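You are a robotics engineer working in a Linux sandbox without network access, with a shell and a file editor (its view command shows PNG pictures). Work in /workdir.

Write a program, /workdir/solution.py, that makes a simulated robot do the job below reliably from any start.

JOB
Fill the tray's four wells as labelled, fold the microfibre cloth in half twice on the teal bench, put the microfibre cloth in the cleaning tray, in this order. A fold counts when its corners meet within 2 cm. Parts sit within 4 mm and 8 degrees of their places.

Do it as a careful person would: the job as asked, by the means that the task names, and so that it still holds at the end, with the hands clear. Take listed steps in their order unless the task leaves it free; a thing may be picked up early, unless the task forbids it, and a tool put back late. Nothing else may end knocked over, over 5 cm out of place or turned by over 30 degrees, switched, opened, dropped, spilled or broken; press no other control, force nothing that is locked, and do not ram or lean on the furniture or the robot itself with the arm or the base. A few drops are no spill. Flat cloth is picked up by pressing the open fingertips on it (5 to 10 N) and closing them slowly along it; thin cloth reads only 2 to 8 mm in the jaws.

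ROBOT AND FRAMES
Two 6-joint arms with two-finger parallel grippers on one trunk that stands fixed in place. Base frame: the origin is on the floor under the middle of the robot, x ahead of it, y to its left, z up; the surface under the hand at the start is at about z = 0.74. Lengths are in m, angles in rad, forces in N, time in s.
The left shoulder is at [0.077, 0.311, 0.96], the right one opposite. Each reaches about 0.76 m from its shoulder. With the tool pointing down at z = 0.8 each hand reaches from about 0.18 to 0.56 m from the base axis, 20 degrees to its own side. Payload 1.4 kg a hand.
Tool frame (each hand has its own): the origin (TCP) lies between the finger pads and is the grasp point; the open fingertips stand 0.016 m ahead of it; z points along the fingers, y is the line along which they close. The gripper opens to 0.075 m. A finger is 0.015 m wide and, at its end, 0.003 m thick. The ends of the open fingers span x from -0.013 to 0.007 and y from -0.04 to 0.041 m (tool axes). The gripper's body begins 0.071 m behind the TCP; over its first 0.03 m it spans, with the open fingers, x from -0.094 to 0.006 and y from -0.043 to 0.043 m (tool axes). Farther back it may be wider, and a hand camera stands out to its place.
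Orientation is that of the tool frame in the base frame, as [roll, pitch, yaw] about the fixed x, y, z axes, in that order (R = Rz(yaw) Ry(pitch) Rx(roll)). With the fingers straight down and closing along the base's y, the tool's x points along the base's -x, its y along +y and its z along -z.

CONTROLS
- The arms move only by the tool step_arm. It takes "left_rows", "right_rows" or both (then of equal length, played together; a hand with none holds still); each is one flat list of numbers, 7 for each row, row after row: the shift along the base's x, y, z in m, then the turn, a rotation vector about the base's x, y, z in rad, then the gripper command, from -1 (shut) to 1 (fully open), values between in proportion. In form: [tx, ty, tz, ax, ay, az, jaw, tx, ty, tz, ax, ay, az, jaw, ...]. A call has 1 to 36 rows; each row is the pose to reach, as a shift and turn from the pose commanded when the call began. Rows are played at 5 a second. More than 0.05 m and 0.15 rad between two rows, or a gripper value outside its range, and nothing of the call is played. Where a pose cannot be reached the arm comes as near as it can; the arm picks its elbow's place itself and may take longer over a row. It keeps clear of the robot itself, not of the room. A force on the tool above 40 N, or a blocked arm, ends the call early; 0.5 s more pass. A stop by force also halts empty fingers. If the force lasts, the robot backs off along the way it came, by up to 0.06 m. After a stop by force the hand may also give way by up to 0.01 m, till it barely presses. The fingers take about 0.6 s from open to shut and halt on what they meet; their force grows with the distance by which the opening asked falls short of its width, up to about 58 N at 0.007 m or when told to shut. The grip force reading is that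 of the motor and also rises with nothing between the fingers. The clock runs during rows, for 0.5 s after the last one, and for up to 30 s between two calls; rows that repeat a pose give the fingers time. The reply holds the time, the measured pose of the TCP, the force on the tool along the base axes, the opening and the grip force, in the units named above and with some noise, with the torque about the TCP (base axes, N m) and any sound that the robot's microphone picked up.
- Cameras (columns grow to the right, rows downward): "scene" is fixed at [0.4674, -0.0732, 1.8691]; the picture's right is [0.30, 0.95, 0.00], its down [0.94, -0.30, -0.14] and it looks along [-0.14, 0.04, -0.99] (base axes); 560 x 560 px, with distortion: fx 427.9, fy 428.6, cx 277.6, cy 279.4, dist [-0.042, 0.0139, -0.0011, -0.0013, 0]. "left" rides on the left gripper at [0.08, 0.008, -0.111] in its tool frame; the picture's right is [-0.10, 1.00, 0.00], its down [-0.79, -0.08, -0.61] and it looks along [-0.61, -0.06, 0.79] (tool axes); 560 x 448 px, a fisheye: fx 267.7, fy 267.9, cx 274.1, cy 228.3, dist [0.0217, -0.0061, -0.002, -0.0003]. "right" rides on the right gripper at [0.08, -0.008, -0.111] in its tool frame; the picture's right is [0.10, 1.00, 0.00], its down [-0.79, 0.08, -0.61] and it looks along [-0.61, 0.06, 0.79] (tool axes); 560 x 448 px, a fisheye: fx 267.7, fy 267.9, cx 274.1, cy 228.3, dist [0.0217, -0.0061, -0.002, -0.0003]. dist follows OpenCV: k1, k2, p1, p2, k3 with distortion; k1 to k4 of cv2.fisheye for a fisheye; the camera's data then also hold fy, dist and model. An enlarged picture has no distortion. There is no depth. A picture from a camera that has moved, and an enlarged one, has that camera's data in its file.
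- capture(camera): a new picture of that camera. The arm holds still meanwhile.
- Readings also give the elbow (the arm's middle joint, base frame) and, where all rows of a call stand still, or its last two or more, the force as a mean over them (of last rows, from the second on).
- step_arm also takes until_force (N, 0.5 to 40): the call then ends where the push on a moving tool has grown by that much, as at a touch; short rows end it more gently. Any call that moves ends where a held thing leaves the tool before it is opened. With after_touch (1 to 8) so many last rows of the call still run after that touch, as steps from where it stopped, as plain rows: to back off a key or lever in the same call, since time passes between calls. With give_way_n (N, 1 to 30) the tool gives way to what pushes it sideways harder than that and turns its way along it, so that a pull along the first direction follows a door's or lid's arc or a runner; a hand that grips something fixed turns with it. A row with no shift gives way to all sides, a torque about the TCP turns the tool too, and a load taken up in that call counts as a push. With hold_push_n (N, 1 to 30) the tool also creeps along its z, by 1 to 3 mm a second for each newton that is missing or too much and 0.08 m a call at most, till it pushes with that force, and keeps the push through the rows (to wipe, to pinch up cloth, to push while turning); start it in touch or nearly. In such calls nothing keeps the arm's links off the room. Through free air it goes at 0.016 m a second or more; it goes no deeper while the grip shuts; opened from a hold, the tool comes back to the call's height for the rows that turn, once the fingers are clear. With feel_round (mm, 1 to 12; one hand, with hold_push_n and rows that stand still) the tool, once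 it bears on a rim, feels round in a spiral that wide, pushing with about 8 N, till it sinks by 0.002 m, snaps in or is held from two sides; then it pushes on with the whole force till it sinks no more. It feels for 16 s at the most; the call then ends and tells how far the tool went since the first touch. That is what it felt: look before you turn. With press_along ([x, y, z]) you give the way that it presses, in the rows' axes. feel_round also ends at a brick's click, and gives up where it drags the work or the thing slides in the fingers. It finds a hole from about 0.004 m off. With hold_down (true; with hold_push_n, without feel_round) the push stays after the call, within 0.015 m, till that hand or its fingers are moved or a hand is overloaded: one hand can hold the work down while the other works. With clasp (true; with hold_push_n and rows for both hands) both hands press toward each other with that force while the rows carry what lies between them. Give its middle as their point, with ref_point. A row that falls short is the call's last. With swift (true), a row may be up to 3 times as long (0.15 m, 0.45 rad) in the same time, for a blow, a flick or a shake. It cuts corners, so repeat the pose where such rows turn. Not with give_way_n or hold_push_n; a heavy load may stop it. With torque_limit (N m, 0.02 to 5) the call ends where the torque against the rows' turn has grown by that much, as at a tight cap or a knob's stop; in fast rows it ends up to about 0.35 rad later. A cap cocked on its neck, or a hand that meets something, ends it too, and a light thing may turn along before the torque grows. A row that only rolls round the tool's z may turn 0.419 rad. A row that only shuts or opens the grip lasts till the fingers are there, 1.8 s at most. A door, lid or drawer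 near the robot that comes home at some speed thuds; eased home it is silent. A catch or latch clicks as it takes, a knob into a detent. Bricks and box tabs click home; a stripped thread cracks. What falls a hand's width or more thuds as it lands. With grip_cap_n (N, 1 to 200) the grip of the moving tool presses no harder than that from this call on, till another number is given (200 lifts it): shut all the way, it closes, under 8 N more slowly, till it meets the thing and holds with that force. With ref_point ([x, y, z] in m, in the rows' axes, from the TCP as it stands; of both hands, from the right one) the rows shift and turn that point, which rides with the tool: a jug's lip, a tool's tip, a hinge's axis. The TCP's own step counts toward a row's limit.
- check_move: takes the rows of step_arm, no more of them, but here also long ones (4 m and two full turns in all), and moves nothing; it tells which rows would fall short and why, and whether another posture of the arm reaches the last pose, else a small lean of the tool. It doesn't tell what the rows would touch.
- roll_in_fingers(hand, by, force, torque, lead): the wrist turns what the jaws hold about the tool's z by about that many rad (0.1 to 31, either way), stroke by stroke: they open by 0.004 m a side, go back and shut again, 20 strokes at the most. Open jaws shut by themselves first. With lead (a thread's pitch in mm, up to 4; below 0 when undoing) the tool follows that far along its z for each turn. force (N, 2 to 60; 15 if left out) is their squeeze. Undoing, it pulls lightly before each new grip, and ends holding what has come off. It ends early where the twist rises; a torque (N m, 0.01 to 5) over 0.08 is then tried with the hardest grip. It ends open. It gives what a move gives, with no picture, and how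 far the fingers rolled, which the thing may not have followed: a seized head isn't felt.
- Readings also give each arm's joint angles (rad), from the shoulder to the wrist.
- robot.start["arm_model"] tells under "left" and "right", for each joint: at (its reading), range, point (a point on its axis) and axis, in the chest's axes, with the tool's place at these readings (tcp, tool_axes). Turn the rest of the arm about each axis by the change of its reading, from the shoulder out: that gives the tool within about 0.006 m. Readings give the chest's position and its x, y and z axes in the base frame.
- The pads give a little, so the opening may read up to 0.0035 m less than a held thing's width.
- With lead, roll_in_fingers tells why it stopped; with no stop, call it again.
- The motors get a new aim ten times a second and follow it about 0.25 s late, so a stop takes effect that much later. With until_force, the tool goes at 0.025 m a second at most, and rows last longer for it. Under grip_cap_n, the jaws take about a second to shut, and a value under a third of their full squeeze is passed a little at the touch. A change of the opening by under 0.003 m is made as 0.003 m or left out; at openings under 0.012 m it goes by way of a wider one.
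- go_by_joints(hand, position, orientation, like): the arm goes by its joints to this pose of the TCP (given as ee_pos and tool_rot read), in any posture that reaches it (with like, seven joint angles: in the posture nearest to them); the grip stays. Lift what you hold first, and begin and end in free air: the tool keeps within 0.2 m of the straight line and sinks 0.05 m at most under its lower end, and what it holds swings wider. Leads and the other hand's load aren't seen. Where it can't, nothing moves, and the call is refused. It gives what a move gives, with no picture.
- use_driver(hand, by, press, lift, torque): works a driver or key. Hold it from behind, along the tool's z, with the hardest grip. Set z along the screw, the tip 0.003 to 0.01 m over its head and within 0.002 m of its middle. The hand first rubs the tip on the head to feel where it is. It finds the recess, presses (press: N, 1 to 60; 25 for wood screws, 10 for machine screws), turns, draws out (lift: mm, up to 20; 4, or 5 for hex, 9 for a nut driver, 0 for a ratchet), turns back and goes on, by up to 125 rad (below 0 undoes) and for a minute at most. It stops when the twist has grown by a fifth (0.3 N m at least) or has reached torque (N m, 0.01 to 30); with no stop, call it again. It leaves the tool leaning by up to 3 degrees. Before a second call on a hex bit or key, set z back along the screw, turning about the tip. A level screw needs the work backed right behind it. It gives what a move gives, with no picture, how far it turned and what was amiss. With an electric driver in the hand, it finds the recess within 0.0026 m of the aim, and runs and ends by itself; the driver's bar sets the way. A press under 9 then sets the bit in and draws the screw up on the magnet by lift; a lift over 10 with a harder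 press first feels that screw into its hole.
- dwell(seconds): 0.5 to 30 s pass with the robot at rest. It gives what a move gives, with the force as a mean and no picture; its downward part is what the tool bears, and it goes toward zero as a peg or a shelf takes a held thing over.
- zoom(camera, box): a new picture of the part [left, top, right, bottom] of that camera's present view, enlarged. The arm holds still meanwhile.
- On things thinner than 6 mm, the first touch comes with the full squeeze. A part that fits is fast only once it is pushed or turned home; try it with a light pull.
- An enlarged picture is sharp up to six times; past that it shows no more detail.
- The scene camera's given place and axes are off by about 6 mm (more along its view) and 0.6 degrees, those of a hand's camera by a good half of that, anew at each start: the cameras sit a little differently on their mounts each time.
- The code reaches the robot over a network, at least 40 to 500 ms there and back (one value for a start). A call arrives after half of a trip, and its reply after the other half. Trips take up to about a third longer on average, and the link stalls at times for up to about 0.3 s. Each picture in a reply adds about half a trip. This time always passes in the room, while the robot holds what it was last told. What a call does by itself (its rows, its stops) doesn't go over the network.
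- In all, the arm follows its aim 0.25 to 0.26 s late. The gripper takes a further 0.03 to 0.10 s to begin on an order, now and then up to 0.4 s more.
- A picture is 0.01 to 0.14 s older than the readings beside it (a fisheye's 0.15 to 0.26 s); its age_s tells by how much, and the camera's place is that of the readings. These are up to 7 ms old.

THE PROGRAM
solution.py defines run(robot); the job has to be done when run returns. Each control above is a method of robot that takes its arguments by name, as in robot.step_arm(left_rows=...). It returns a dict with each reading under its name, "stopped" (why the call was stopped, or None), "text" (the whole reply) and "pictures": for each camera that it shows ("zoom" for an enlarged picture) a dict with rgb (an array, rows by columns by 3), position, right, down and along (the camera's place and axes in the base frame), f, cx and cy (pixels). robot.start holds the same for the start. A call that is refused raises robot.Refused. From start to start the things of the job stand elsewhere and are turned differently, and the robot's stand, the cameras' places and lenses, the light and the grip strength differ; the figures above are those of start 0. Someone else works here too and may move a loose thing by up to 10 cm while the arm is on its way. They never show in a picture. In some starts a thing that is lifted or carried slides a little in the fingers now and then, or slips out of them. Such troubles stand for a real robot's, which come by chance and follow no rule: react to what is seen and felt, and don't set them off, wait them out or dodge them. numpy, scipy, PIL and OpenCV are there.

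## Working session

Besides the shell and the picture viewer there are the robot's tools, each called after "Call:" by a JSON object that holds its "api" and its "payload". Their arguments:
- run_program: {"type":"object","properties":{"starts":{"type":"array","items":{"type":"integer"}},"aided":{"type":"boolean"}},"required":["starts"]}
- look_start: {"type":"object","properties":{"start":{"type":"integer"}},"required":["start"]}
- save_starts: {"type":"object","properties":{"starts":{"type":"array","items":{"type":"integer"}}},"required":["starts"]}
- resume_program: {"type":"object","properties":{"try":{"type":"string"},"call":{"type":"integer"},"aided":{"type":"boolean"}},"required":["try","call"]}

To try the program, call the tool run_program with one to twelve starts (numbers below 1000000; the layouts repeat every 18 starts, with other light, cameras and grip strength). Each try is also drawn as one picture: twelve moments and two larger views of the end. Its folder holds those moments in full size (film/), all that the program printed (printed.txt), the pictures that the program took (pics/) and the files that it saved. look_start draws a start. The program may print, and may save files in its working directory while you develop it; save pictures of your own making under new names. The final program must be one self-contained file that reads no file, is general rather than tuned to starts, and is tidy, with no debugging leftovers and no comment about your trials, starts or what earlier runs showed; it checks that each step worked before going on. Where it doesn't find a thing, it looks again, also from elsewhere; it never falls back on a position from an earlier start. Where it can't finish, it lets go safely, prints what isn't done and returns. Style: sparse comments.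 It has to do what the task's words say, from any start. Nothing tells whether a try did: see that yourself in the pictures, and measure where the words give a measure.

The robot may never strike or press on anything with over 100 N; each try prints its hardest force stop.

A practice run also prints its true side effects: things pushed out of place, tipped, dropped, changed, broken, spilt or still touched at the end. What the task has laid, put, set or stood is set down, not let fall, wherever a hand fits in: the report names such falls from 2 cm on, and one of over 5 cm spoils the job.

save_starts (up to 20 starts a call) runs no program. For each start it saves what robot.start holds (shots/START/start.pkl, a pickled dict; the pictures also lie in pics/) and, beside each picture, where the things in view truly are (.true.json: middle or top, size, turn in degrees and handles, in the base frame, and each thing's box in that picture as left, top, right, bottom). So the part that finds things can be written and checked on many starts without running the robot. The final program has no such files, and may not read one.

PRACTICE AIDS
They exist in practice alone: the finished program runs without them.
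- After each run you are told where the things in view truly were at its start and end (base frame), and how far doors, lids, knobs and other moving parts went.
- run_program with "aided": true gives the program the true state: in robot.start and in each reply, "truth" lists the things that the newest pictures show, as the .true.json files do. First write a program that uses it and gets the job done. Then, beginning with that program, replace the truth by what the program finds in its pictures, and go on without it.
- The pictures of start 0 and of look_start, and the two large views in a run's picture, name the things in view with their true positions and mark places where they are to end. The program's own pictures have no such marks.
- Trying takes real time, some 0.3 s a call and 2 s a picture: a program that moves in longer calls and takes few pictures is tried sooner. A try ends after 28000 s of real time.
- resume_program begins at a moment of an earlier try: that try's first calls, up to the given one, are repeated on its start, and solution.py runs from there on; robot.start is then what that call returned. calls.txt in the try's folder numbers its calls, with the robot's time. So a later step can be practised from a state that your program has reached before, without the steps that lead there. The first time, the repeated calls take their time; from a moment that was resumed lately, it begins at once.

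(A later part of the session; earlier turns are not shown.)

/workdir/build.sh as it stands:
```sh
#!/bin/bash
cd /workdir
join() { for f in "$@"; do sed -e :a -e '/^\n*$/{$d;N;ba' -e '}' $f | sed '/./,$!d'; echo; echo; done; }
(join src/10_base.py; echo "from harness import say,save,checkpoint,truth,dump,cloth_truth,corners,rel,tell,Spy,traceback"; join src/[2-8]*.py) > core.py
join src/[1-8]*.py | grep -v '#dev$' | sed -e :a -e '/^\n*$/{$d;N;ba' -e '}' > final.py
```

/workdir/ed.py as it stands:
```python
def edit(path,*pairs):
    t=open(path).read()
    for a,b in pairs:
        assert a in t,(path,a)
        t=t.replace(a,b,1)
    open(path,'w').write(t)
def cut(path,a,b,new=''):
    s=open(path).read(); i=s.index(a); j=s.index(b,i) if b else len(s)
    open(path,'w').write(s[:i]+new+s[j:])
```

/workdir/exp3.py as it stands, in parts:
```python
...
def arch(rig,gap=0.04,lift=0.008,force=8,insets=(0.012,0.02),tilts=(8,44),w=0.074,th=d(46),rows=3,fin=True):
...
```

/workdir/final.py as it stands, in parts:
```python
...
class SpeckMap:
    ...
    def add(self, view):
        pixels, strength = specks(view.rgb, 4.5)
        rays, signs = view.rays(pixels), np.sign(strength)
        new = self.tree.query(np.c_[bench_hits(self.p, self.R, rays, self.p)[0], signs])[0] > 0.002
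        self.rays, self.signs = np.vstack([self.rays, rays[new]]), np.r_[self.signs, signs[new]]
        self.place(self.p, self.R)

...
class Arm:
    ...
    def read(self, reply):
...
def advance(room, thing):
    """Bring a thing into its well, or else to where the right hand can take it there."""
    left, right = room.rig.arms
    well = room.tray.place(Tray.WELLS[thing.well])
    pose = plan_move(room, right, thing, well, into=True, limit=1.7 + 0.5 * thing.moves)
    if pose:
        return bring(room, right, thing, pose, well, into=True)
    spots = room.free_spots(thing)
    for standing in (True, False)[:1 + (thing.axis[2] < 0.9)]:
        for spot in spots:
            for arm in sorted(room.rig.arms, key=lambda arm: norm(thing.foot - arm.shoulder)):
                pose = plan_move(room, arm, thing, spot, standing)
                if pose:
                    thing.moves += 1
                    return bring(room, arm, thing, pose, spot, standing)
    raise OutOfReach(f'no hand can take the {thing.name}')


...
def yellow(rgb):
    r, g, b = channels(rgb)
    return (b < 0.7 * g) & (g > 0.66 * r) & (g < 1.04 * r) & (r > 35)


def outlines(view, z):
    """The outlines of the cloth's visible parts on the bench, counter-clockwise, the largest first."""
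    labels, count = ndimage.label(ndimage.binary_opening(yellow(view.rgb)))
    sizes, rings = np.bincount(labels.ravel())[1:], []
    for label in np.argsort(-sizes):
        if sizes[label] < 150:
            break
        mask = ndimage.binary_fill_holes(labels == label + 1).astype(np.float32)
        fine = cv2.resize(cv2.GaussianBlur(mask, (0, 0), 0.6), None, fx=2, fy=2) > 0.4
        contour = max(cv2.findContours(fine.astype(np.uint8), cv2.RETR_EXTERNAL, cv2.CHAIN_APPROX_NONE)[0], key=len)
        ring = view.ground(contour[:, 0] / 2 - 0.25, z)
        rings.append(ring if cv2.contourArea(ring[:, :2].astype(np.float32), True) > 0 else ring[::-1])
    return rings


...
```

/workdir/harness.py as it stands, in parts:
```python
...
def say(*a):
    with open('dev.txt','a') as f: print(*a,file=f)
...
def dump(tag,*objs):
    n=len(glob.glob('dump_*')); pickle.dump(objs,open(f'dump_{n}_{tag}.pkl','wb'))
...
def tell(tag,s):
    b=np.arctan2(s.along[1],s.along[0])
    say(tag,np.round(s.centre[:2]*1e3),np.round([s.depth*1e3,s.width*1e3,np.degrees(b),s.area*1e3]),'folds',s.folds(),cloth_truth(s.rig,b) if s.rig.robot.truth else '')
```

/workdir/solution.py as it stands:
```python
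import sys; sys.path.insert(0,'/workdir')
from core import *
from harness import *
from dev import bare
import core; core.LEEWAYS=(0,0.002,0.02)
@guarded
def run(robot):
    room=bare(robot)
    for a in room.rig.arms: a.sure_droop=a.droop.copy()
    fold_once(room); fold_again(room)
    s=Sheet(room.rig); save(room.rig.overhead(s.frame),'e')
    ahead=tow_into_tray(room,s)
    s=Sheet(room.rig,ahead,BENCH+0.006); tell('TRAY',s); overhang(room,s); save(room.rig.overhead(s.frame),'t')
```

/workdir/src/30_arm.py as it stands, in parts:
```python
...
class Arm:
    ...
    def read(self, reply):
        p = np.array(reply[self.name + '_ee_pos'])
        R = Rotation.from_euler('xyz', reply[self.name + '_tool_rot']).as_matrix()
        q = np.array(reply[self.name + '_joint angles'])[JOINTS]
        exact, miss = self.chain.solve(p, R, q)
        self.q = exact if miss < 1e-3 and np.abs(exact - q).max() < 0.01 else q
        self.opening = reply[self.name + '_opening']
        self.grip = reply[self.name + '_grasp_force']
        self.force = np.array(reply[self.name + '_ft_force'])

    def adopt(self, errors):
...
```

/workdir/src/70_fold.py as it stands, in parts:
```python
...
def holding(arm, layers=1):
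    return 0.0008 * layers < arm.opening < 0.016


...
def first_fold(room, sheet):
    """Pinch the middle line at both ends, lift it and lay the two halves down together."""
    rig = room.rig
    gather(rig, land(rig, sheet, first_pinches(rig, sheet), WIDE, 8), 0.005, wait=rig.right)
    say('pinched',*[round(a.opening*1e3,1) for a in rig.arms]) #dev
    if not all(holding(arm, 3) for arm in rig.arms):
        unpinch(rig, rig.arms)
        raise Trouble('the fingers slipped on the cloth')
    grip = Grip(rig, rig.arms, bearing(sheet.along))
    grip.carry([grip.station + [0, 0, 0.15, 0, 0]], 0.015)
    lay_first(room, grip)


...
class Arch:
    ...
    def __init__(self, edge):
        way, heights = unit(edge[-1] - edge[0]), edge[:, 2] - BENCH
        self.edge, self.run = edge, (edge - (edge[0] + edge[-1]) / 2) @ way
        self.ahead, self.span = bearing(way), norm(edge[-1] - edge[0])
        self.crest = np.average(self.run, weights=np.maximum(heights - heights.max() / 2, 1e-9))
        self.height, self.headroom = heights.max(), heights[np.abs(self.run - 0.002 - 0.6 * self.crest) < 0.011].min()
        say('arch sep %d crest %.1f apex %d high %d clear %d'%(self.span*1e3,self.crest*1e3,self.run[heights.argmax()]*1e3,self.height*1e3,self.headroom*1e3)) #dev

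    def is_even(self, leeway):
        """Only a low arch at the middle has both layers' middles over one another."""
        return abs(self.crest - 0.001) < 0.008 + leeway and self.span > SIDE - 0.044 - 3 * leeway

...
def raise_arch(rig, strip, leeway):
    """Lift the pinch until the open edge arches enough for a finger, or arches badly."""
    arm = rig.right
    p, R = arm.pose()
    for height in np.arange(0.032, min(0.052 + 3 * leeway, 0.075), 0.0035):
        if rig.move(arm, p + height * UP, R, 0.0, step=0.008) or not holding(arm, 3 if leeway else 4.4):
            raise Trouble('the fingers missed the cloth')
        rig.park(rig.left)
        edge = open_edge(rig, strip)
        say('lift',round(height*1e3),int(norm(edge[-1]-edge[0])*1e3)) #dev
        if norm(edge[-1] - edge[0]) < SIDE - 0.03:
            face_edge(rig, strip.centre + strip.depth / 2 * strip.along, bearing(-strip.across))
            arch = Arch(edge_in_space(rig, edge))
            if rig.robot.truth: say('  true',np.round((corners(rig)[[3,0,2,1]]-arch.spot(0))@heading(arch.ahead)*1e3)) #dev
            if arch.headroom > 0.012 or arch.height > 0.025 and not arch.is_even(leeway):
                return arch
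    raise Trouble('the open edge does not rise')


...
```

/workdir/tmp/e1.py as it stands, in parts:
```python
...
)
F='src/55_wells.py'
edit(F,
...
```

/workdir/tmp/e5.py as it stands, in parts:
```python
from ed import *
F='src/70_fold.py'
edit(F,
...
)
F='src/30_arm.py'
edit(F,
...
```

```bash
cd /workdir && cat > tmp/e6.py <<'EOF'
from ed import *
F='src/70_fold.py'
edit(F,
("min(0.052 + 3 * leeway, 0.075)","0.052 + leeway"),
("holding(arm, 3 if leeway else 4.4)","holding(arm, 3)"),
("or arch.height > 0.025 and not arch.is_even(leeway):","or not arch.is_even(leeway + 0.004):"),
("self.height, self.headroom = heights.max(), heights[","self.headroom = heights["),
("self.height*1e3","heights.max()*1e3"),
)
EOF
python tmp/e6.py && ./build.sh && cp final.py solution.py && python -c "import solution" && grep -n "\.height\b" final.py | head; cat > tmp/lint.py <<'EOF'
import ast,re,builtins,symtable
s=open('/workdir/final.py').read()
t=ast.parse(s)
names=set()
for n in ast.walk(t):
    if isinstance(n,(ast.FunctionDef,ast.ClassDef)): names.add(n.name)
for n in t.body:
    if isinstance(n,ast.Assign):
        for x in ast.walk(n.targets[0]):
            if isinstance(x,ast.Name): names.add(x.id)
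for n in sorted(names):
    if len(re.findall(r'\b'+n+r'\b',s))<2: print('unused',n)
top=symtable.symtable(s,'f','exec'); G={x.get_name() for x in top.get_symbols() if x.is_assigned() or x.is_imported() or x.is_namespace()}
def walk(tb):
    for x in tb.get_symbols():
        if x.is_global() and x.get_name() not in G and not hasattr(builtins,x.get_name()): print('undefined',tb.get_name(),x.get_name())
        if tb.get_type()=='function' or str(tb.get_type()).endswith('FUNCTION'):
            if x.is_local() and not x.is_referenced() and not x.get_name().startswith('_') and not any(x.get_name() in [y.get_name() for y in c.get_symbols()] for c in tb.get_children()): print('unread',tb.get_name(),x.get_name())
    for c in tb.get_children(): walk(c)
walk(top)
attrs=set(re.findall(r'self\.(\w+)',s))
for a in attrs:
    if len(re.findall(r'\.'+a+r'\b',s))<2 and a not in names: print('attr',a)
print(len(s.splitlines()), max(map(len,s.splitlines())), [w for w in ('say(','truth','dump(','checkpoint','VARIANT','tell(','open(') if w in s])
EOF
python tmp/lint.py
```

```text
901:        self.height, self.widest = self.z[-1], self.r.max()
902:        profile = np.array([[0, 0], *zip(self.z, self.r), [self.height, 0]])
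924:        return np.maximum(aside, np.maximum(z - self.height, -z))
940:        for z in np.arange(self.z[0] + 0.001, self.height, 0.0015):
990:        return self.foot + self.axis * self.shape.height / 2
993:        ends = self.foot + np.array([0, self.shape.height])[:, None, None] * self.axis
1032:            seeds = seeds[np.isfinite(floor(view.ground(seeds, BENCH + shape.height / 2), 0.02))]
1537:        pose, top = (p, R, jaw), (thing.foot + thing.shape.height * thing.axis - p) @ R
unread route pace
unread genexpr .0
unread locate usable
unread model J
unread _steps i
unread genexpr .0
unread genexpr .0
unread allows jaw
unread play count
unread genexpr .0
unread settle within
unread feel_friction way
unread swing jaw
unread grip rows
unread grip rest
unread grip jaw
unread park x
unread park y
unread park z
unread park yaw
unread rise R
unread rise jaw
unread rise out
unread genexpr .0
unread calibrate x
unread calibrate y
unread calibrate z
unread calibrate yaw
unread calibrate tilt
unread genexpr .0
unread genexpr .0
unread shifts size
unread __init__ paint
unread __init__ dz
unread __init__ dr
unread __init__ z
unread __init__ r
unread genexpr .0
unread likeness masks
unread genexpr .0
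unread genexpr .0
unread bounds margin
unread tray_guesses white
unread tray_guesses centre
unread genexpr .0
unread hand_points jaw
unread hand_points front
unread hand_points thick
unread clearance but
unread genexpr .0
unread free_spots thing
unread free_spots bare
unread genexpr .0
unread genexpr .0
unread near R
unread near out
unread genexpr .0
unread clearance skin
unread endings R
unread endings foot
unread genexpr .0
unread press lead
unread genexpr .0
unread advance left
unread outlines count
unread genexpr .0
unread genexpr .0
unread bear_on push
unread descent R
unread descent jaw
unread land jaw
unread gather wait
unread gather count
unread gather aim
unread unpinch aim
unread work_fingers pin
unread work_fingers R
unread work_fingers step
unread work_fingers push
unread genexpr .0
unread __init__ back
unread poses station
unread poses turns
unread genexpr .0
unread genexpr .0
unread upright yaw
unread upright out
unread genexpr .0
unread slide push
unread genexpr .0
unread genexpr .0
unread first_pinches ahead
unread genexpr .0
unread genexpr .0
unread genexpr .0
unread genexpr .0
unread start_ruck aim
unread clamp_edge jaw
unread lay_second end
unread genexpr .0
unread tow_path come
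unread genexpr .0
unread genexpr .0
attr WALL
attr force
attr LOOP
attr BORES
2421 139 []
```

```bash
cd /workdir && grep -n "\.grip\b[^(]\|\.force\b\|WALL\|BORES" final.py; cat > tmp/e7.py <<'EOF'
from ed import *
edit('src/30_arm.py',("_grasp_force']\n","_grasp_force'] #dev\n"),("_ft_force'])\n","_ft_force']) #dev\n"))
edit('src/55_wells.py',("    left, right = room.rig.arms\n    well =","    right = room.rig.right\n    well ="))
edit('src/60_sheet.py',("labels, count = ndimage.label(ndimage.binary_opening(yellow(view.rgb)))","labels = ndimage.label(ndimage.binary_opening(yellow(view.rgb)))[0]"))
EOF
python tmp/e7.py && ./build.sh && cp final.py solution.py && python -c "import solution" && python tmp/lint.py | grep -v unread; grep -n "#" solution.py | grep -v -- "-----"; head -24 solution.py; cp -r src src_bak175
```

```text
376:        self.grip = reply[self.name + '_grasp_force']
377:        self.force = np.array(reply[self.name + '_ft_force'])
1073:    RIM, FLOOR, WALL = 0.0275, 0.004, 0.004
1077:    BORES = [0.00965, 0.0127, 0.01818, 0.02268]
1096:                 for well, bore in zip(self.WELLS, self.BORES) for r, sign in ((bore, -1), (bore + self.WALL, 1))
attr LOOP
attr WALL
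attr BORES
2419 139 []
339:# An arm's errors: joint offsets, sag under load and backlash, the camera's seat, and the
340:# tool's shift in the middle of its work space, where the readings are nearly right.
"""Fill the tray's wells, fold the cloth twice and lay it in the tray.

The scene camera maps the specks in the bench top. The hand cameras find themselves
on that map, which gives each arm's joint errors; all moves are planned in true poses.
"""
import contextlib
import copy
import re

import cv2
import numpy as np
from scipy import ndimage
from scipy.optimize import least_squares
from scipy.spatial import ConvexHull, cKDTree
from scipy.spatial.transform import Rotation

BENCH = 0.74
UP = np.array([0.0, 0.0, 1.0])
DOWN = np.diag([-1.0, 1.0, -1.0])
OPEN = 0.075
TIP = 0.016
JOINTS = [0, 1, 3, 4, 5, 6]
```

Call:
{"api": "run_program", "payload": {"starts": [455,456,457,458,459]}}

```text
start 455: the program ran to its end; ended at 634 s after 328 calls; force stops 0; side effects: none; picture: runs/175_start455/film.png
truly, at the start (base frame, m): air blower middle [0.613, 0.305, 0.792], turned -54.0 degrees; screen cleaner middle [0.427, 0.417, 0.794], turned 116.0 degrees; dust brush middle [0.452, 0.228, 0.781], turned 15.0 degrees; swab tube middle [0.479, 0.302, 0.779], turned -125.0 degrees; microfibre cloth middle [0.51, 0.041, 0.742], its own corners [[0.321, 0.159, 0.741], [0.388, -0.146, 0.741], [0.699, -0.074, 0.741], [0.63, 0.223, 0.741]], 99% lying open; teal bench top [0.598, -0.275, 0.74], turned -90.0 degrees; tray top [0.413, -0.265, 0.744], turned -90.0 degrees; cleaning tray middle [0.45, -0.265, 0.754], turned -90.0 degrees
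truly, at the end (base frame, m): air blower middle [0.559, -0.193, 0.796], turned -144.0 degrees; screen cleaner middle [0.559, -0.25, 0.798], turned -4.0 degrees; dust brush middle [0.428, 0.216, 0.781], turned 15.0 degrees; swab tube middle [0.559, -0.345, 0.783], turned 145.0 degrees; microfibre cloth middle [0.507, 0.043, 0.741], its own corners [[0.319, 0.158, 0.741], [0.388, -0.146, 0.741], [0.699, -0.072, 0.741], [0.614, 0.234, 0.741]], 100% lying open; teal bench top [0.598, -0.275, 0.74], turned -90.0 degrees; tray top [0.413, -0.265, 0.744], turned -90.0 degrees; bridge bar middle [0.314, -0.665, 0.745], turned -90.0 degrees; thumb nut middle [0.37, -0.665, 0.747], turned 0.0 degrees; white phone middle [0.383, -0.54, 0.745], turned -90.0 degrees; thumb nut middle [0.428, -0.665, 0.747], turned 0.0 degrees; pressure plate middle [0.383, -0.79, 0.748], turned -90.0 degrees
Trying again: the dust brush does not sit in the fingers.
Trying again: the dust brush does not sit in the fingers.
Trying again: the dust brush is not to be seen.
Trying again: the dust brush is not to be seen.
Trying again: the dust brush is not to be seen.
Trying again: the dust brush is not to be seen.
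Stopped: not in its well: dust brush. Not done: filling the wells, the first fold, the second fold, putting the cloth in the tray, the last check of the wells.

start 456: the program ran to its end; ended at 967 s after 424 calls; force stops 0; side effects: none; picture: runs/175_start456/film.png
truly, at the start (base frame, m): air blower middle [0.38, 0.306, 0.792], turned -129.0 degrees; screen cleaner middle [0.459, 0.304, 0.794], turned 128.0 degrees; dust brush middle [0.71, 0.327, 0.781], turned -9.0 degrees; swab tube middle [0.42, 0.187, 0.779], turned -81.0 degrees; microfibre cloth middle [0.552, 0.0, 0.742], its own corners [[0.376, 0.137, 0.741], [0.412, -0.174, 0.741], [0.728, -0.134, 0.741], [0.69, 0.169, 0.741]], 99% lying open; teal bench top [0.648, -0.325, 0.74], turned -90.0 degrees; tray top [0.463, -0.315, 0.744], turned -90.0 degrees; cleaning tray middle [0.5, -0.315, 0.754], turned -90.0 degrees
truly, at the end (base frame, m): air blower middle [0.609, -0.243, 0.796], turned 154.0 degrees; screen cleaner middle [0.609, -0.3, 0.798], turned 37.0 degrees; dust brush middle [0.61, -0.352, 0.785], turned -98.0 degrees; swab tube middle [0.609, -0.395, 0.783], turned -142.0 degrees; microfibre cloth middle [0.455, -0.332, 0.755], its own corners [[0.4, -0.249, 0.746], [0.385, -0.248, 0.745], [0.395, -0.252, 0.75], [0.416, -0.247, 0.745]], 22% lying open; teal bench top [0.648, -0.325, 0.74], turned -90.0 degrees; tray top [0.463, -0.315, 0.744], turned -90.0 degrees; bridge bar middle [0.364, -0.715, 0.745], turned -90.0 degrees; white phone middle [0.433, -0.59, 0.745], turned -90.0 degrees; thumb nut middle [0.42, -0.715, 0.747], turned 0.0 degrees
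Trying again: the open edge does not rise.
The job is done.

start 457: the program ran to its end; ended at 1220 s after 524 calls; force stops 0; side effects: none; picture: runs/175_start457/film.png
truly, at the start (base frame, m): air blower middle [0.564, 0.321, 0.792], turned -71.0 degrees; screen cleaner middle [0.615, 0.39, 0.794], turned -155.0 degrees; dust brush middle [0.346, 0.227, 0.781], turned 138.0 degrees; swab tube middle [0.361, 0.297, 0.779], turned -93.0 degrees; microfibre cloth middle [0.516, 0.047, 0.742], its own corners [[0.337, 0.18, 0.741], [0.38, -0.13, 0.741], [0.695, -0.083, 0.741], [0.65, 0.219, 0.741]], 99% lying open; teal bench top [0.598, -0.275, 0.74], turned -90.0 degrees; tray top [0.413, -0.265, 0.744], turned -90.0 degrees; cleaning tray middle [0.45, -0.265, 0.754], turned -90.0 degrees
truly, at the end (base frame, m): air blower middle [0.56, -0.192, 0.796], turned -129.0 degrees; screen cleaner middle [0.559, -0.25, 0.798], turned 99.0 degrees; dust brush middle [0.56, -0.302, 0.785], turned 78.0 degrees; swab tube middle [0.559, -0.345, 0.783], turned 177.0 degrees; microfibre cloth middle [0.406, -0.282, 0.754], its own corners [[0.318, -0.219, 0.746], [0.348, -0.197, 0.745], [0.345, -0.198, 0.746], [0.327, -0.23, 0.745]], 22% lying open; teal bench top [0.598, -0.275, 0.74], turned -90.0 degrees; tray top [0.413, -0.265, 0.744], turned -90.0 degrees; bridge bar middle [0.314, -0.665, 0.745], turned -90.0 degrees; thumb nut middle [0.37, -0.665, 0.747], turned 0.0 degrees; white phone middle [0.383, -0.54, 0.745], turned -90.0 degrees; thumb nut middle [0.428, -0.665, 0.747], turned 0.0 degrees; pressure plate middle [0.383, -0.79, 0.748], turned -90.0 degrees
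Trying again: the screen cleaner does not sit in the fingers.
Trying again: stopped in row 1 (left hand): the arm was blocked (arm near the other arm); the commanded pose is now the measured one.
Trying again: the open edge does not rise.
The job is done.

start 458: the program ran to its end; ended at 1159 s after 763 calls; force stops 1, the hardest at 40 N; side effects: none; picture: runs/175_start458/film.png
truly, at the start (base frame, m): air blower middle [0.382, 0.44, 0.792], turned 157.0 degrees; screen cleaner middle [0.41, 0.37, 0.794], turned 46.0 degrees; dust brush middle [0.308, 0.456, 0.781], turned 148.0 degrees; swab tube middle [0.241, 0.297, 0.779], turned -90.0 degrees; microfibre cloth middle [0.428, 0.105, 0.742], its own corners [[0.246, 0.233, 0.741], [0.296, -0.075, 0.741], [0.61, -0.02, 0.741], [0.558, 0.281, 0.741]], 99% lying open; teal bench top [0.498, -0.225, 0.74], turned -90.0 degrees; tray top [0.313, -0.215, 0.744], turned -90.0 degrees; cleaning tray middle [0.35, -0.215, 0.754], turned -90.0 degrees
truly, at the end (base frame, m): air blower middle [0.339, 0.055, 0.792], turned -29.0 degrees; screen cleaner middle [0.46, -0.2, 0.798], turned -62.0 degrees; swab tube middle [0.459, -0.296, 0.783], turned 180.0 degrees; microfibre cloth middle [0.465, -0.059, 0.754], its own corners [[0.334, -0.173, 0.745], [0.476, -0.188, 0.783], [0.588, -0.029, 0.741], [0.415, 0.122, 0.741]], 55% lying open; teal bench top [0.498, -0.225, 0.74], turned -90.0 degrees; tray top [0.313, -0.215, 0.744], turned -90.0 degrees; bridge bar middle [0.214, -0.615, 0.745], turned -90.0 degrees; thumb nut middle [0.27, -0.615, 0.747], turned 0.0 degrees; white phone middle [0.283, -0.49, 0.745], turned -90.0 degrees; thumb nut middle [0.328, -0.615,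 0.747], turned 0.0 degrees; pressure plate middle [0.283, -0.74, 0.748], turned -90.0 degrees; green pad middle [0.423, -0.45, 0.744], turned 0.0 degrees; red pad middle [0.423, -0.78, 0.744], turned 0.0 degrees
Trying again: the dust brush is not to be seen.
Trying again: the dust brush is not to be seen.
Trying again: the hand was stopped: stopped in row 3 (left hand): the force on the tool passed its limit at 40 N (the readings are from after the stop); the commanded pose is now the measured one.
Trying again: the air blower does not go into its well.
Trying again: the dust brush is not to be seen.
Trying again: the dust brush is not to be seen.
Trying again: the air blower does not go into its well.
Trying again: the air blower does not go into its well.
Trying again: the dust brush is not to be seen.
Trying again: the dust brush is not to be seen.
Trying again: the air blower does not go into its well.
Trying again: the air blower does not go into its well.
Stopped: not in its well: dust brush, air blower. Not done: filling the wells, the first fold, the second fold, putting the cloth in the tray, the last check of the wells.

start 459: the program ran to its end; ended at 1233 s after 607 calls; force stops 0; side effects: none; picture: runs/175_start459/film.png
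truly, at the start (base frame, m): air blower middle [0.417, 0.229, 0.792], turned 77.0 degrees; screen cleaner middle [0.47, 0.336, 0.794], turned 44.0 degrees; dust brush middle [0.492, 0.4, 0.781], turned -166.0 degrees; swab tube middle [0.318, 0.214, 0.779], turned -98.0 degrees; microfibre cloth middle [0.496, 0.052, 0.742], its own corners [[0.309, 0.174, 0.741], [0.371, -0.133, 0.741], [0.683, -0.066, 0.741], [0.62, 0.232, 0.741]], 99% lying open; teal bench top [0.598, -0.275, 0.74], turned -90.0 degrees; tray top [0.413, -0.265, 0.744], turned -90.0 degrees; cleaning tray middle [0.45, -0.265, 0.754], turned -90.0 degrees
truly, at the end (base frame, m): air blower middle [0.56, -0.194, 0.796], turned 14.0 degrees; screen cleaner middle [0.559, -0.25, 0.798], turned -41.0 degrees; dust brush middle [0.56, -0.302, 0.785], turned 59.0 degrees; swab tube middle [0.559, -0.345, 0.783], turned -158.0 degrees; microfibre cloth middle [0.398, -0.273, 0.753], its own corners [[0.36, -0.191, 0.745], [0.324, -0.181, 0.745], [0.321, -0.191, 0.747], [0.354, -0.199, 0.745]], 24% lying open; teal bench top [0.598, -0.275, 0.74], turned -90.0 degrees; tray top [0.413, -0.265, 0.744], turned -90.0 degrees; bridge bar middle [0.314, -0.665, 0.745], turned -90.0 degrees; thumb nut middle [0.37, -0.665, 0.747], turned 0.0 degrees; white phone middle [0.383, -0.54, 0.745], turned -90.0 degrees; thumb nut middle [0.428, -0.665, 0.747], turned 0.0 degrees; pressure plate middle [0.383, -0.79, 0.748], turned -90.0 degrees
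Trying again: the open edge does not arch evenly.
Trying again: the open edge does not arch evenly.
Trying again: the open edge does not arch evenly.
Trying again: the open edge does not arch evenly.
Trying again: the open edge does not arch evenly.
The job is done.
```

```bash
cd /workdir; cat src/45_things.py | sed -n 60,153p; cat src/50_room.py; ls runs/175_start455/pics | grep png | tail -30 | tr '\n' ' '; echo; ls runs/175_start458/pics | grep png | tr '\n' ' ' | cut -c1-2500
```

```text
            band = np.average(shape.points[shape.paints == paint, 2], weights=shape.areas[shape.paints == paint])
            top = shape.points[shape.paints == paint, 2].max()
            for axis, along, lift in [(UP, band, 0), (UP, top, 0)] + [(way, band, self.girth / 2) for way in circle(24)]:
                feet = view.ground(seeds, BENCH + lift + along * axis[2]) - along * axis
                feet[:, 2] = floor(feet) + lift
                feet = feet[np.isfinite(feet[:, 2])]
                if len(feet):
                    scores = shape.likeness(view, masks, feet, axis, strict=axis[2] < 0.5)
                    found.append((scores.max() + 0.03 * axis[2], feet[scores.argmax()], axis))
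        poses = []
        for score, foot, axis in sorted(found, key=lambda guess: -guess[0]):
            if score > 0.4 and all(norm(foot - p) > 0.015 or axis @ a < 0.9 for p, a in poses):
                poses.append((foot, axis))
        return poses[:4]

    def rated(self, view, foot, axis):
        """How well a guess fits a picture by outline and colour, and the pose that it comes to."""
        there = copy.copy(self)
        there.foot, there.axis = foot, axis
        there.fit_at_rest(view, least=(0, -1))
        return sum(there.quality), there.foot, there.axis


def the_things():
    return [Thing('swab tube', 0, 0.056, 0.018, 32, (1.2, 8.9, 1, 'white'), (63, 9, 0, 'white'), (66, 9.4, 0, 'white'),
                  (67.1, 9.3, 1, 'blue'), (78.4, 9.2, 1, 'blue')),
            Thing('dust brush', 1, 0.048, 0.024, 40, (0, 11.9, 1, 'red'), (44.8, 11.9, 1, None), (56.5, 11.4, 1, 'black'),
                  (80, 15.6, 0, 'black')),
            Thing('air blower', 3, 0.041, 0.044, 30, (0, 19.8, 1, 'orange'), (3, 21.8, 1, 'orange'), (40, 21.8, 0, 'orange'),
                  (52, 20.5, 0, 'orange'), (62, 16, 0, 'orange'), (72.5, 7.1, 0, 'orange'), (73, 7, 1, 'black'),
                  (104.5, 1.9, 1, 'black')),
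            Thing('screen cleaner', 2, 0.060, 0.035, 40, (0, 17.3, 1, 'green'), (26, 17.8, 1, 'white'), (63.6, 17.8, 1, 'green'),
                  (74.6, 17.8, 1, 'green'), (86.3, 10.6, 1, 'white'), (108, 10.5, 0, 'white'))]


class Tray:
    """The cleaning tray; its x axis runs from the basin to the wells."""

    HALF = np.array([0.139, 0.1025])
    RIM, FLOOR, WALL = 0.0275, 0.004, 0.004
    DEPTH = RIM - FLOOR
    BASIN = np.array([-0.037, 0.0, FLOOR])
    WELLS = np.array([[0.111, -0.0807, RIM], [0.111, -0.0372, RIM], [0.111, 0.0152, RIM], [0.111, 0.0725, RIM]])
    BORES = [0.00965, 0.0127, 0.01818, 0.02268]

    def __init__(self, centre, yaw):
        self.p, self.R = at(centre, BENCH), rot(yaw * UP)

    def place(self, points):
        return self.p + points @ self.R.T

    def bounds(self, margin=0.0):
        return self.place(np.array([[i * (self.HALF[0] + margin), j * (self.HALF[1] + margin), self.RIM]
                                    for i in (-1, 1) for j in (-1, 1)]))

    def distance(self, points):
        local = (points - self.p) @ self.R
        return np.maximum((np.abs(local[..., :2]) - self.HALF).max(-1), local[..., 2] - self.RIM)

    def fit(self, view, things, span, depth=0.0):
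        """Refine the pose from the wells' rims; it is kept only if they are there."""
        parts = [(well + r * ring, np.cross(UP, ring), np.full(len(ring), sign))
                 for well, bore in zip(self.WELLS, self.BORES) for r, sign in ((bore, -1), (bore + self.WALL, 1))
                 for ring in [circle(int(2 * np.pi * r / 0.0015))]]
        points, tangents, signs = map(np.concatenate, zip(*parts))
        p, R, pivot = self.p, self.R, self.place(self.WELLS.mean(0))
        spans = np.vstack([shifts(span, X, Y), shifts(depth, UP) if depth else turns(5 * span, UP)])
        priors = np.vstack([shifts(0.01, X, Y), shifts(depth + 1e-5, UP), turns(0.05, UP), turns(depth + 1e-5, X, Y)])
        for scale in (1, 0.1):
            rims = p + points @ R.T
            seen = np.ones(len(rims), bool)
            for thing in things:
                seen &= ~thing.shape.hides(rims, thing.foot, thing.axis, view.p)
            x, share = snap(view, (rims[seen], tangents[seen] @ R.T, signs[seen]), pivot, scale * spans, priors)
            p, R = moved(p, R, x, pivot)
        self.quality = share
        if share < 0.5:
            return False
        self.p, self.R = p, R
        return True


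def tray_guesses(view):
    """Poses of white patches that have the tray's size."""
    white = cv2.morphologyEx(colours(view.rgb)['white'].astype(np.uint8), cv2.MORPH_CLOSE, np.ones((3, 3), np.uint8))
    patches = [cv2.morphologyEx(white, cv2.MORPH_OPEN, np.ones((size, size), np.uint8)) for size in (2, 9, 21)]
    found = []
    for contour in (c for patch in patches for c in cv2.findContours(patch, cv2.RETR_EXTERNAL, cv2.CHAIN_APPROX_NONE)[0]):
        centre, size, turn = cv2.minAreaRect(view.ground(contour[:, 0], BENCH + 0.015)[:, :2].astype(np.float32) * 1000)
        miss = norm(np.sort(size)[::-1] / 2000 - Tray.HALF)
        if miss < 0.03:
            yaw = np.radians(turn + 90 * (size[1] > size[0]))
            found += [(miss + 0.001 * abs(wrap(a)), Tray(np.array(centre) / 1000, a)) for a in (yaw, yaw + np.pi)]
    return [tray for _, tray in sorted(found, key=lambda entry: entry[0])]
# ---------------------------------------------------------------- the room

def hand_points(jaw):
    """Points on the hand's surface, in tool axes."""
    z = np.linspace(0.017, -0.06, 9)
    front = np.interp(z, [-0.06, -0.035, 0.017], [-0.094, -0.05, -0.004])
    thick = np.interp(z, [-0.06, -0.01, 0.017], [0.025, 0.0065, 0.0035])
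    fingers = [np.c_[0.008 + (front - 0.008) * share, side * (jaw / 2 + face * thick), z]
               for side in (-1, 1) for face in (0, 1) for share in np.linspace(0, 1, 5)]
    body = [[x, y, -0.068] for x in np.linspace(-0.095, 0.007, 7) for y in np.linspace(-0.045, 0.045, 6)]
    wrist = [[-0.044, 0, z] + r * circle(10) for z, r in ((-0.1, 0.03), (-0.13, 0.03), (-0.16, 0.03), (-0.2, 0.045))]
    camera = [[0.087 + x, y, -0.121 + z] for x in (-0.013, 0.013) for y in (-0.02, 0, 0.02) for z in (-0.013, 0.013)]
    return np.vstack([*fingers, body, *wrist, camera, np.linspace([-0.016, 0, -0.13], [0.075, 0, -0.12], 6)])


def platform_distance(points):
    return np.maximum(points[..., 0] - 0.165, np.maximum(np.abs(points[..., 1]) - 0.44, points[..., 2] - 0.885))


class Room:
    """What is known of the bench and of what is on it."""

    def __init__(self, rig):
        self.rig, self.things, self.tray = rig, the_things(), None
        view = rig.scene
        labels = ndimage.label(ndimage.binary_opening(teal(view.rgb), iterations=2))[0]
        sizes = np.bincount(labels.ravel())
        pixels = np.argwhere((labels > 0) & (sizes[labels] > 0.2 * sizes[1:].max()))[::3, ::-1]
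        self.sides = ConvexHull(view.ground(pixels)[:, :2]).equations

    def margin(self, points):
        """How far points lie inside the bench's edges."""
        return -(points[..., :2] @ self.sides[:, :2].T + self.sides[:, 2]).max(-1)

    def floor(self, points, slack=0.0):
        """The height of what would bear a thing, or nan where none of them can be."""
        z = np.where(self.tray.distance(points * [1, 1, 0] + BENCH * UP) < 0, BENCH + Tray.FLOOR, BENCH)
        return np.where((self.margin(points) > 0.005 - slack) & (points[:, 1] > self.tray.p[1] - 0.21 - slack), z, np.nan)

    def placed(self):
        return [thing for thing in self.things if thing.foot is not None]

    def clearance(self, points, but=None):
        gaps = [thing.distance(points).min() for thing in [*self.placed(), self.tray] if thing is not but]
        return min(*gaps, platform_distance(points).min())

    def hand_clearance(self, poses, but=None):
        points = np.vstack([p + hand_points(jaw) @ R.T for p, R, jaw in poses])
        return self.clearance(points, but) if points[:, 2].min() > BENCH - 0.002 else -1.0

    def set_tray(self, tray):
        self.tray = tray
        for thing in self.things:
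            if thing.stowed:
                thing.foot = tray.place(Tray.WELLS[thing.well]) - Tray.DEPTH * UP

    def find_tray(self):
        for elsewhere in (False, True, False):
            self.rig.park(*self.rig.arms, elsewhere=elsewhere)
            for tray in [self.tray] * (self.tray is not None) + tray_guesses(self.rig.overhead())[:6]:
                if self.margin(tray.p) > 0 and tray.fit(self.rig.overhead(tray.bounds(0.01)), self.placed(), 0.012):
                    return self.set_tray(tray)
        raise Trouble('the tray is not to be seen')

    def find(self, things):
        """Look for things from above: where they were, then all over the bench."""
        for thing in things:
            if thing.foot is not None and self.tray.distance(thing.foot) < 0.01 and self.in_well(thing):
                thing.stowed, thing.axis = True, UP
                self.set_tray(self.tray)
        things = [thing for thing in things if not thing.stowed]
        best = {thing: (1.2, None, UP) for thing in things}
        for thing in things:
            if thing.foot is not None:
                view = self.rig.overhead(thing.bounds(0.03))
                best[thing] = max(best[thing], thing.rated(view, thing.foot, thing.axis), key=lambda guess: guess[0])
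        square = 0.2 * np.array([[1, 1, 0], [1, -1, 0], [-1, 1, 0], [-1, -1, 0]])
        for area in ([x, y, BENCH] + square for y in (0.33, 0, -0.33) for x in (0.36, 0.66)):
            missing = [thing for thing in things if best[thing][0] < 1.5]
            if missing:
                view = self.rig.overhead(area)
            for thing in missing:
                guesses = [thing.rated(view, *pose) for pose in thing.guesses(view, self.floor)]
                best[thing] = max([best[thing], *guesses], key=lambda guess: guess[0])
        for thing in things:
            _, thing.foot, thing.axis = best[thing]
        say('found',*['%.2f'%b[0] for b in best.values()]) #dev

    def in_well(self, thing):
        """Whether the scene camera shows a thing in its well."""
        there = copy.copy(thing)
        there.foot, there.axis = self.tray.place(Tray.WELLS[thing.well]) - Tray.DEPTH * UP, UP
        seat, spans = there.foot, shifts(0.004, X, Y)
        there.fit(self.rig.overhead(there.bounds(0.02)), spans, spans, sunk=True, least=(0, 0))
        share, likeness = there.quality
        return norm(there.foot - seat) < 0.0045 and (likeness > 0.65 or share > 0.6 and likeness > 0.25)

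    def free_spots(self, thing):
        """Flat, free places that both hands reach, the best first."""
        grid = np.array([[x, y, BENCH] for x in np.arange(0.3, 0.53, 0.015) for y in np.arange(-0.14, 0.2, 0.015)])
        view = self.rig.overhead(grid)
        patches = view.project(grid[:, None] + np.vstack([r * circle(12) for r in (0.008, 0.018, 0.028, 0.036)]))
        shade = sample(cv2.GaussianBlur(np.log(view.rgb[..., 1].astype(np.float32) + 8), (0, 0), 3), patches)
        bare, cloth = (sample(mask.astype(np.float32), patches).mean(1) for mask in (teal(view.rgb), yellow(view.rgb)))
        far = np.max([norm((grid - arm.shoulder)[:, :2]) for arm in self.rig.arms], axis=0)
        costs = 3 * np.ptp(shade, axis=1) * (cloth > 0.5) + 0.1 * (cloth > 0.5) + 4 * np.maximum(far - 0.47, 0) + 0.3 * far
        costs += 7 * np.maximum(0.115 - self.margin(grid), 0)
        fit = [i for i in np.argsort(costs) if (max(bare[i], cloth[i]) > 0.95 or norm(thing.middle() - grid[i]) < 0.06)
               and self.margin(grid[i]) > 0.045 and self.clearance(grid[i:i + 1] + 0.01 * UP, thing) > 0.075]
        spots = []
        for i in fit:
            if all(norm(grid[i] - spot) > 0.04 for spot in spots):
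                spots.append(grid[i] + LAYER * cloth[i] * UP)
        return spots[:4]
342_zoom.png 343_zoom.png 344_zoom.png 345_zoom.png 346_scene.png 347_zoom.png 348_zoom.png 349_zoom.png 350_zoom.png 351_zoom.png 352_zoom.png 353_zoom.png 354_scene.png 355_zoom.png 356_zoom.png 357_zoom.png 358_zoom.png 359_zoom.png 360_zoom.png 361_zoom.png 362_scene.png 363_zoom.png 364_zoom.png 365_zoom.png 366_zoom.png 367_zoom.png 368_zoom.png 369_zoom.png 370_scene.png 371_zoom.png 
000_left.png 000_right.png 000_scene.png 003_scene.png 004_zoom.png 005_zoom.png 006_zoom.png 007_zoom.png 008_zoom.png 009_zoom.png 010_zoom.png 011_zoom.png 016_left.png 017_zoom.png 018_right.png 019_zoom.png 022_left.png 023_zoom.png 024_right.png 025_zoom.png 027_left.png 028_zoom.png 029_right.png 030_zoom.png 033_left.png 034_right.png 036_left.png 037_right.png 042_scene.png 043_zoom.png 044_zoom.png 049_right.png 050_zoom.png 052_zoom.png 064_right.png 065_zoom.png 068_zoom.png 076_zoom.png 083_zoom.png 087_zoom.png 088_zoom.png 089_zoom.png 090_zoom.png 094_left.png 095_zoom.png 097_zoom.png 103_zoom.png 114_zoom.png 115_zoom.png 116_zoom.png 117_zoom.png 118_zoom.png 119_zoom.png 120_zoom.png 121_zoom.png 122_zoom.png 123_scene.png 124_zoom.png 125_zoom.png 126_zoom.png 127_zoom.png 128_zoom.png 129_zoom.png 130_zoom.png 131_zoom.png 132_zoom.png 133_scene.png 134_zoom.png 135_zoom.png 136_zoom.png 137_zoom.png 138_zoom.png 139_zoom.png 140_zoom.png 141_zoom.png 142_zoom.png 143_zoom.png 147_left.png 148_zoom.png 150_zoom.png 156_zoom.png 171_scene.png 172_zoom.png 173_zoom.png 174_zoom.png 175_zoom.png 176_zoom.png 177_zoom.png 178_zoom.png 179_zoom.png 180_zoom.png 181_zoom.png 185_left.png 186_zoom.png 188_zoom.png 198_zoom.png 212_zoom.png 213_zoom.png 214_zoom.png 215_zoom.png 216_zoom.png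 217_zoom.png 218_zoom.png 219_zoom.png 223_right.png 224_zoom.png 226_zoom.png 236_right.png 237_zoom.png 239_zoom.png 250_zoom.png 255_zoom.png 267_zoom.png 272_zoom.png 284_zoom.png 287_zoom.png 298_zoom.png 303_zoom.png 315_zoom.png 318_zoom.png 329_zoom.png 341_scene.png 342_zoom.png 343_zoom.png 344_zoom.png 345_zoom.png 346_zoom.png 347_zoom.png 348_zoom.png 349_zoom.png 350_zoom.png 351_zoom.png 354_left.png 355_zoom.png 357_zoom.png 362_zoom.png 373_zoom.png 374_zoom.png 375_zoom.png 376_zoom.png 377_zoom.png 378_zoom.png 379_zoom.png 380_zoom.png 384_right.png 385_zoom.png 387_zoom.png 391_right.png 392_zoom.png 395_zoom.png 403_zoom.png 408_zoom.png 411_zoom.png 412_zoom.png 413_zoom.png 414_zoom.png 415_zoom.png 416_zoom.png 417_zoom.png 418_scene.png 419_zoom.png 420_zoom.png 421_zoom.png 422_zoom.png 423_zoom.png 424_zoom.png 425_zoom.png 426_zoom.png 427_scene.png 428_zoom.png 429_zoom.png 430_zoom.png 431_zoom.png 432_zoom.png 433_zoom.png 434_zoom.png 435_zoom.png 438_right.png 439_zoom.png 441_zoom.png 445_right.png 446_zoom.png 448_zoom.png 457_zoom.png 460_zoom.png 469_zoom.png 471_zoom.png 480_zoom.png 482_zoom.png 489_zoom.png 491_zoo
```

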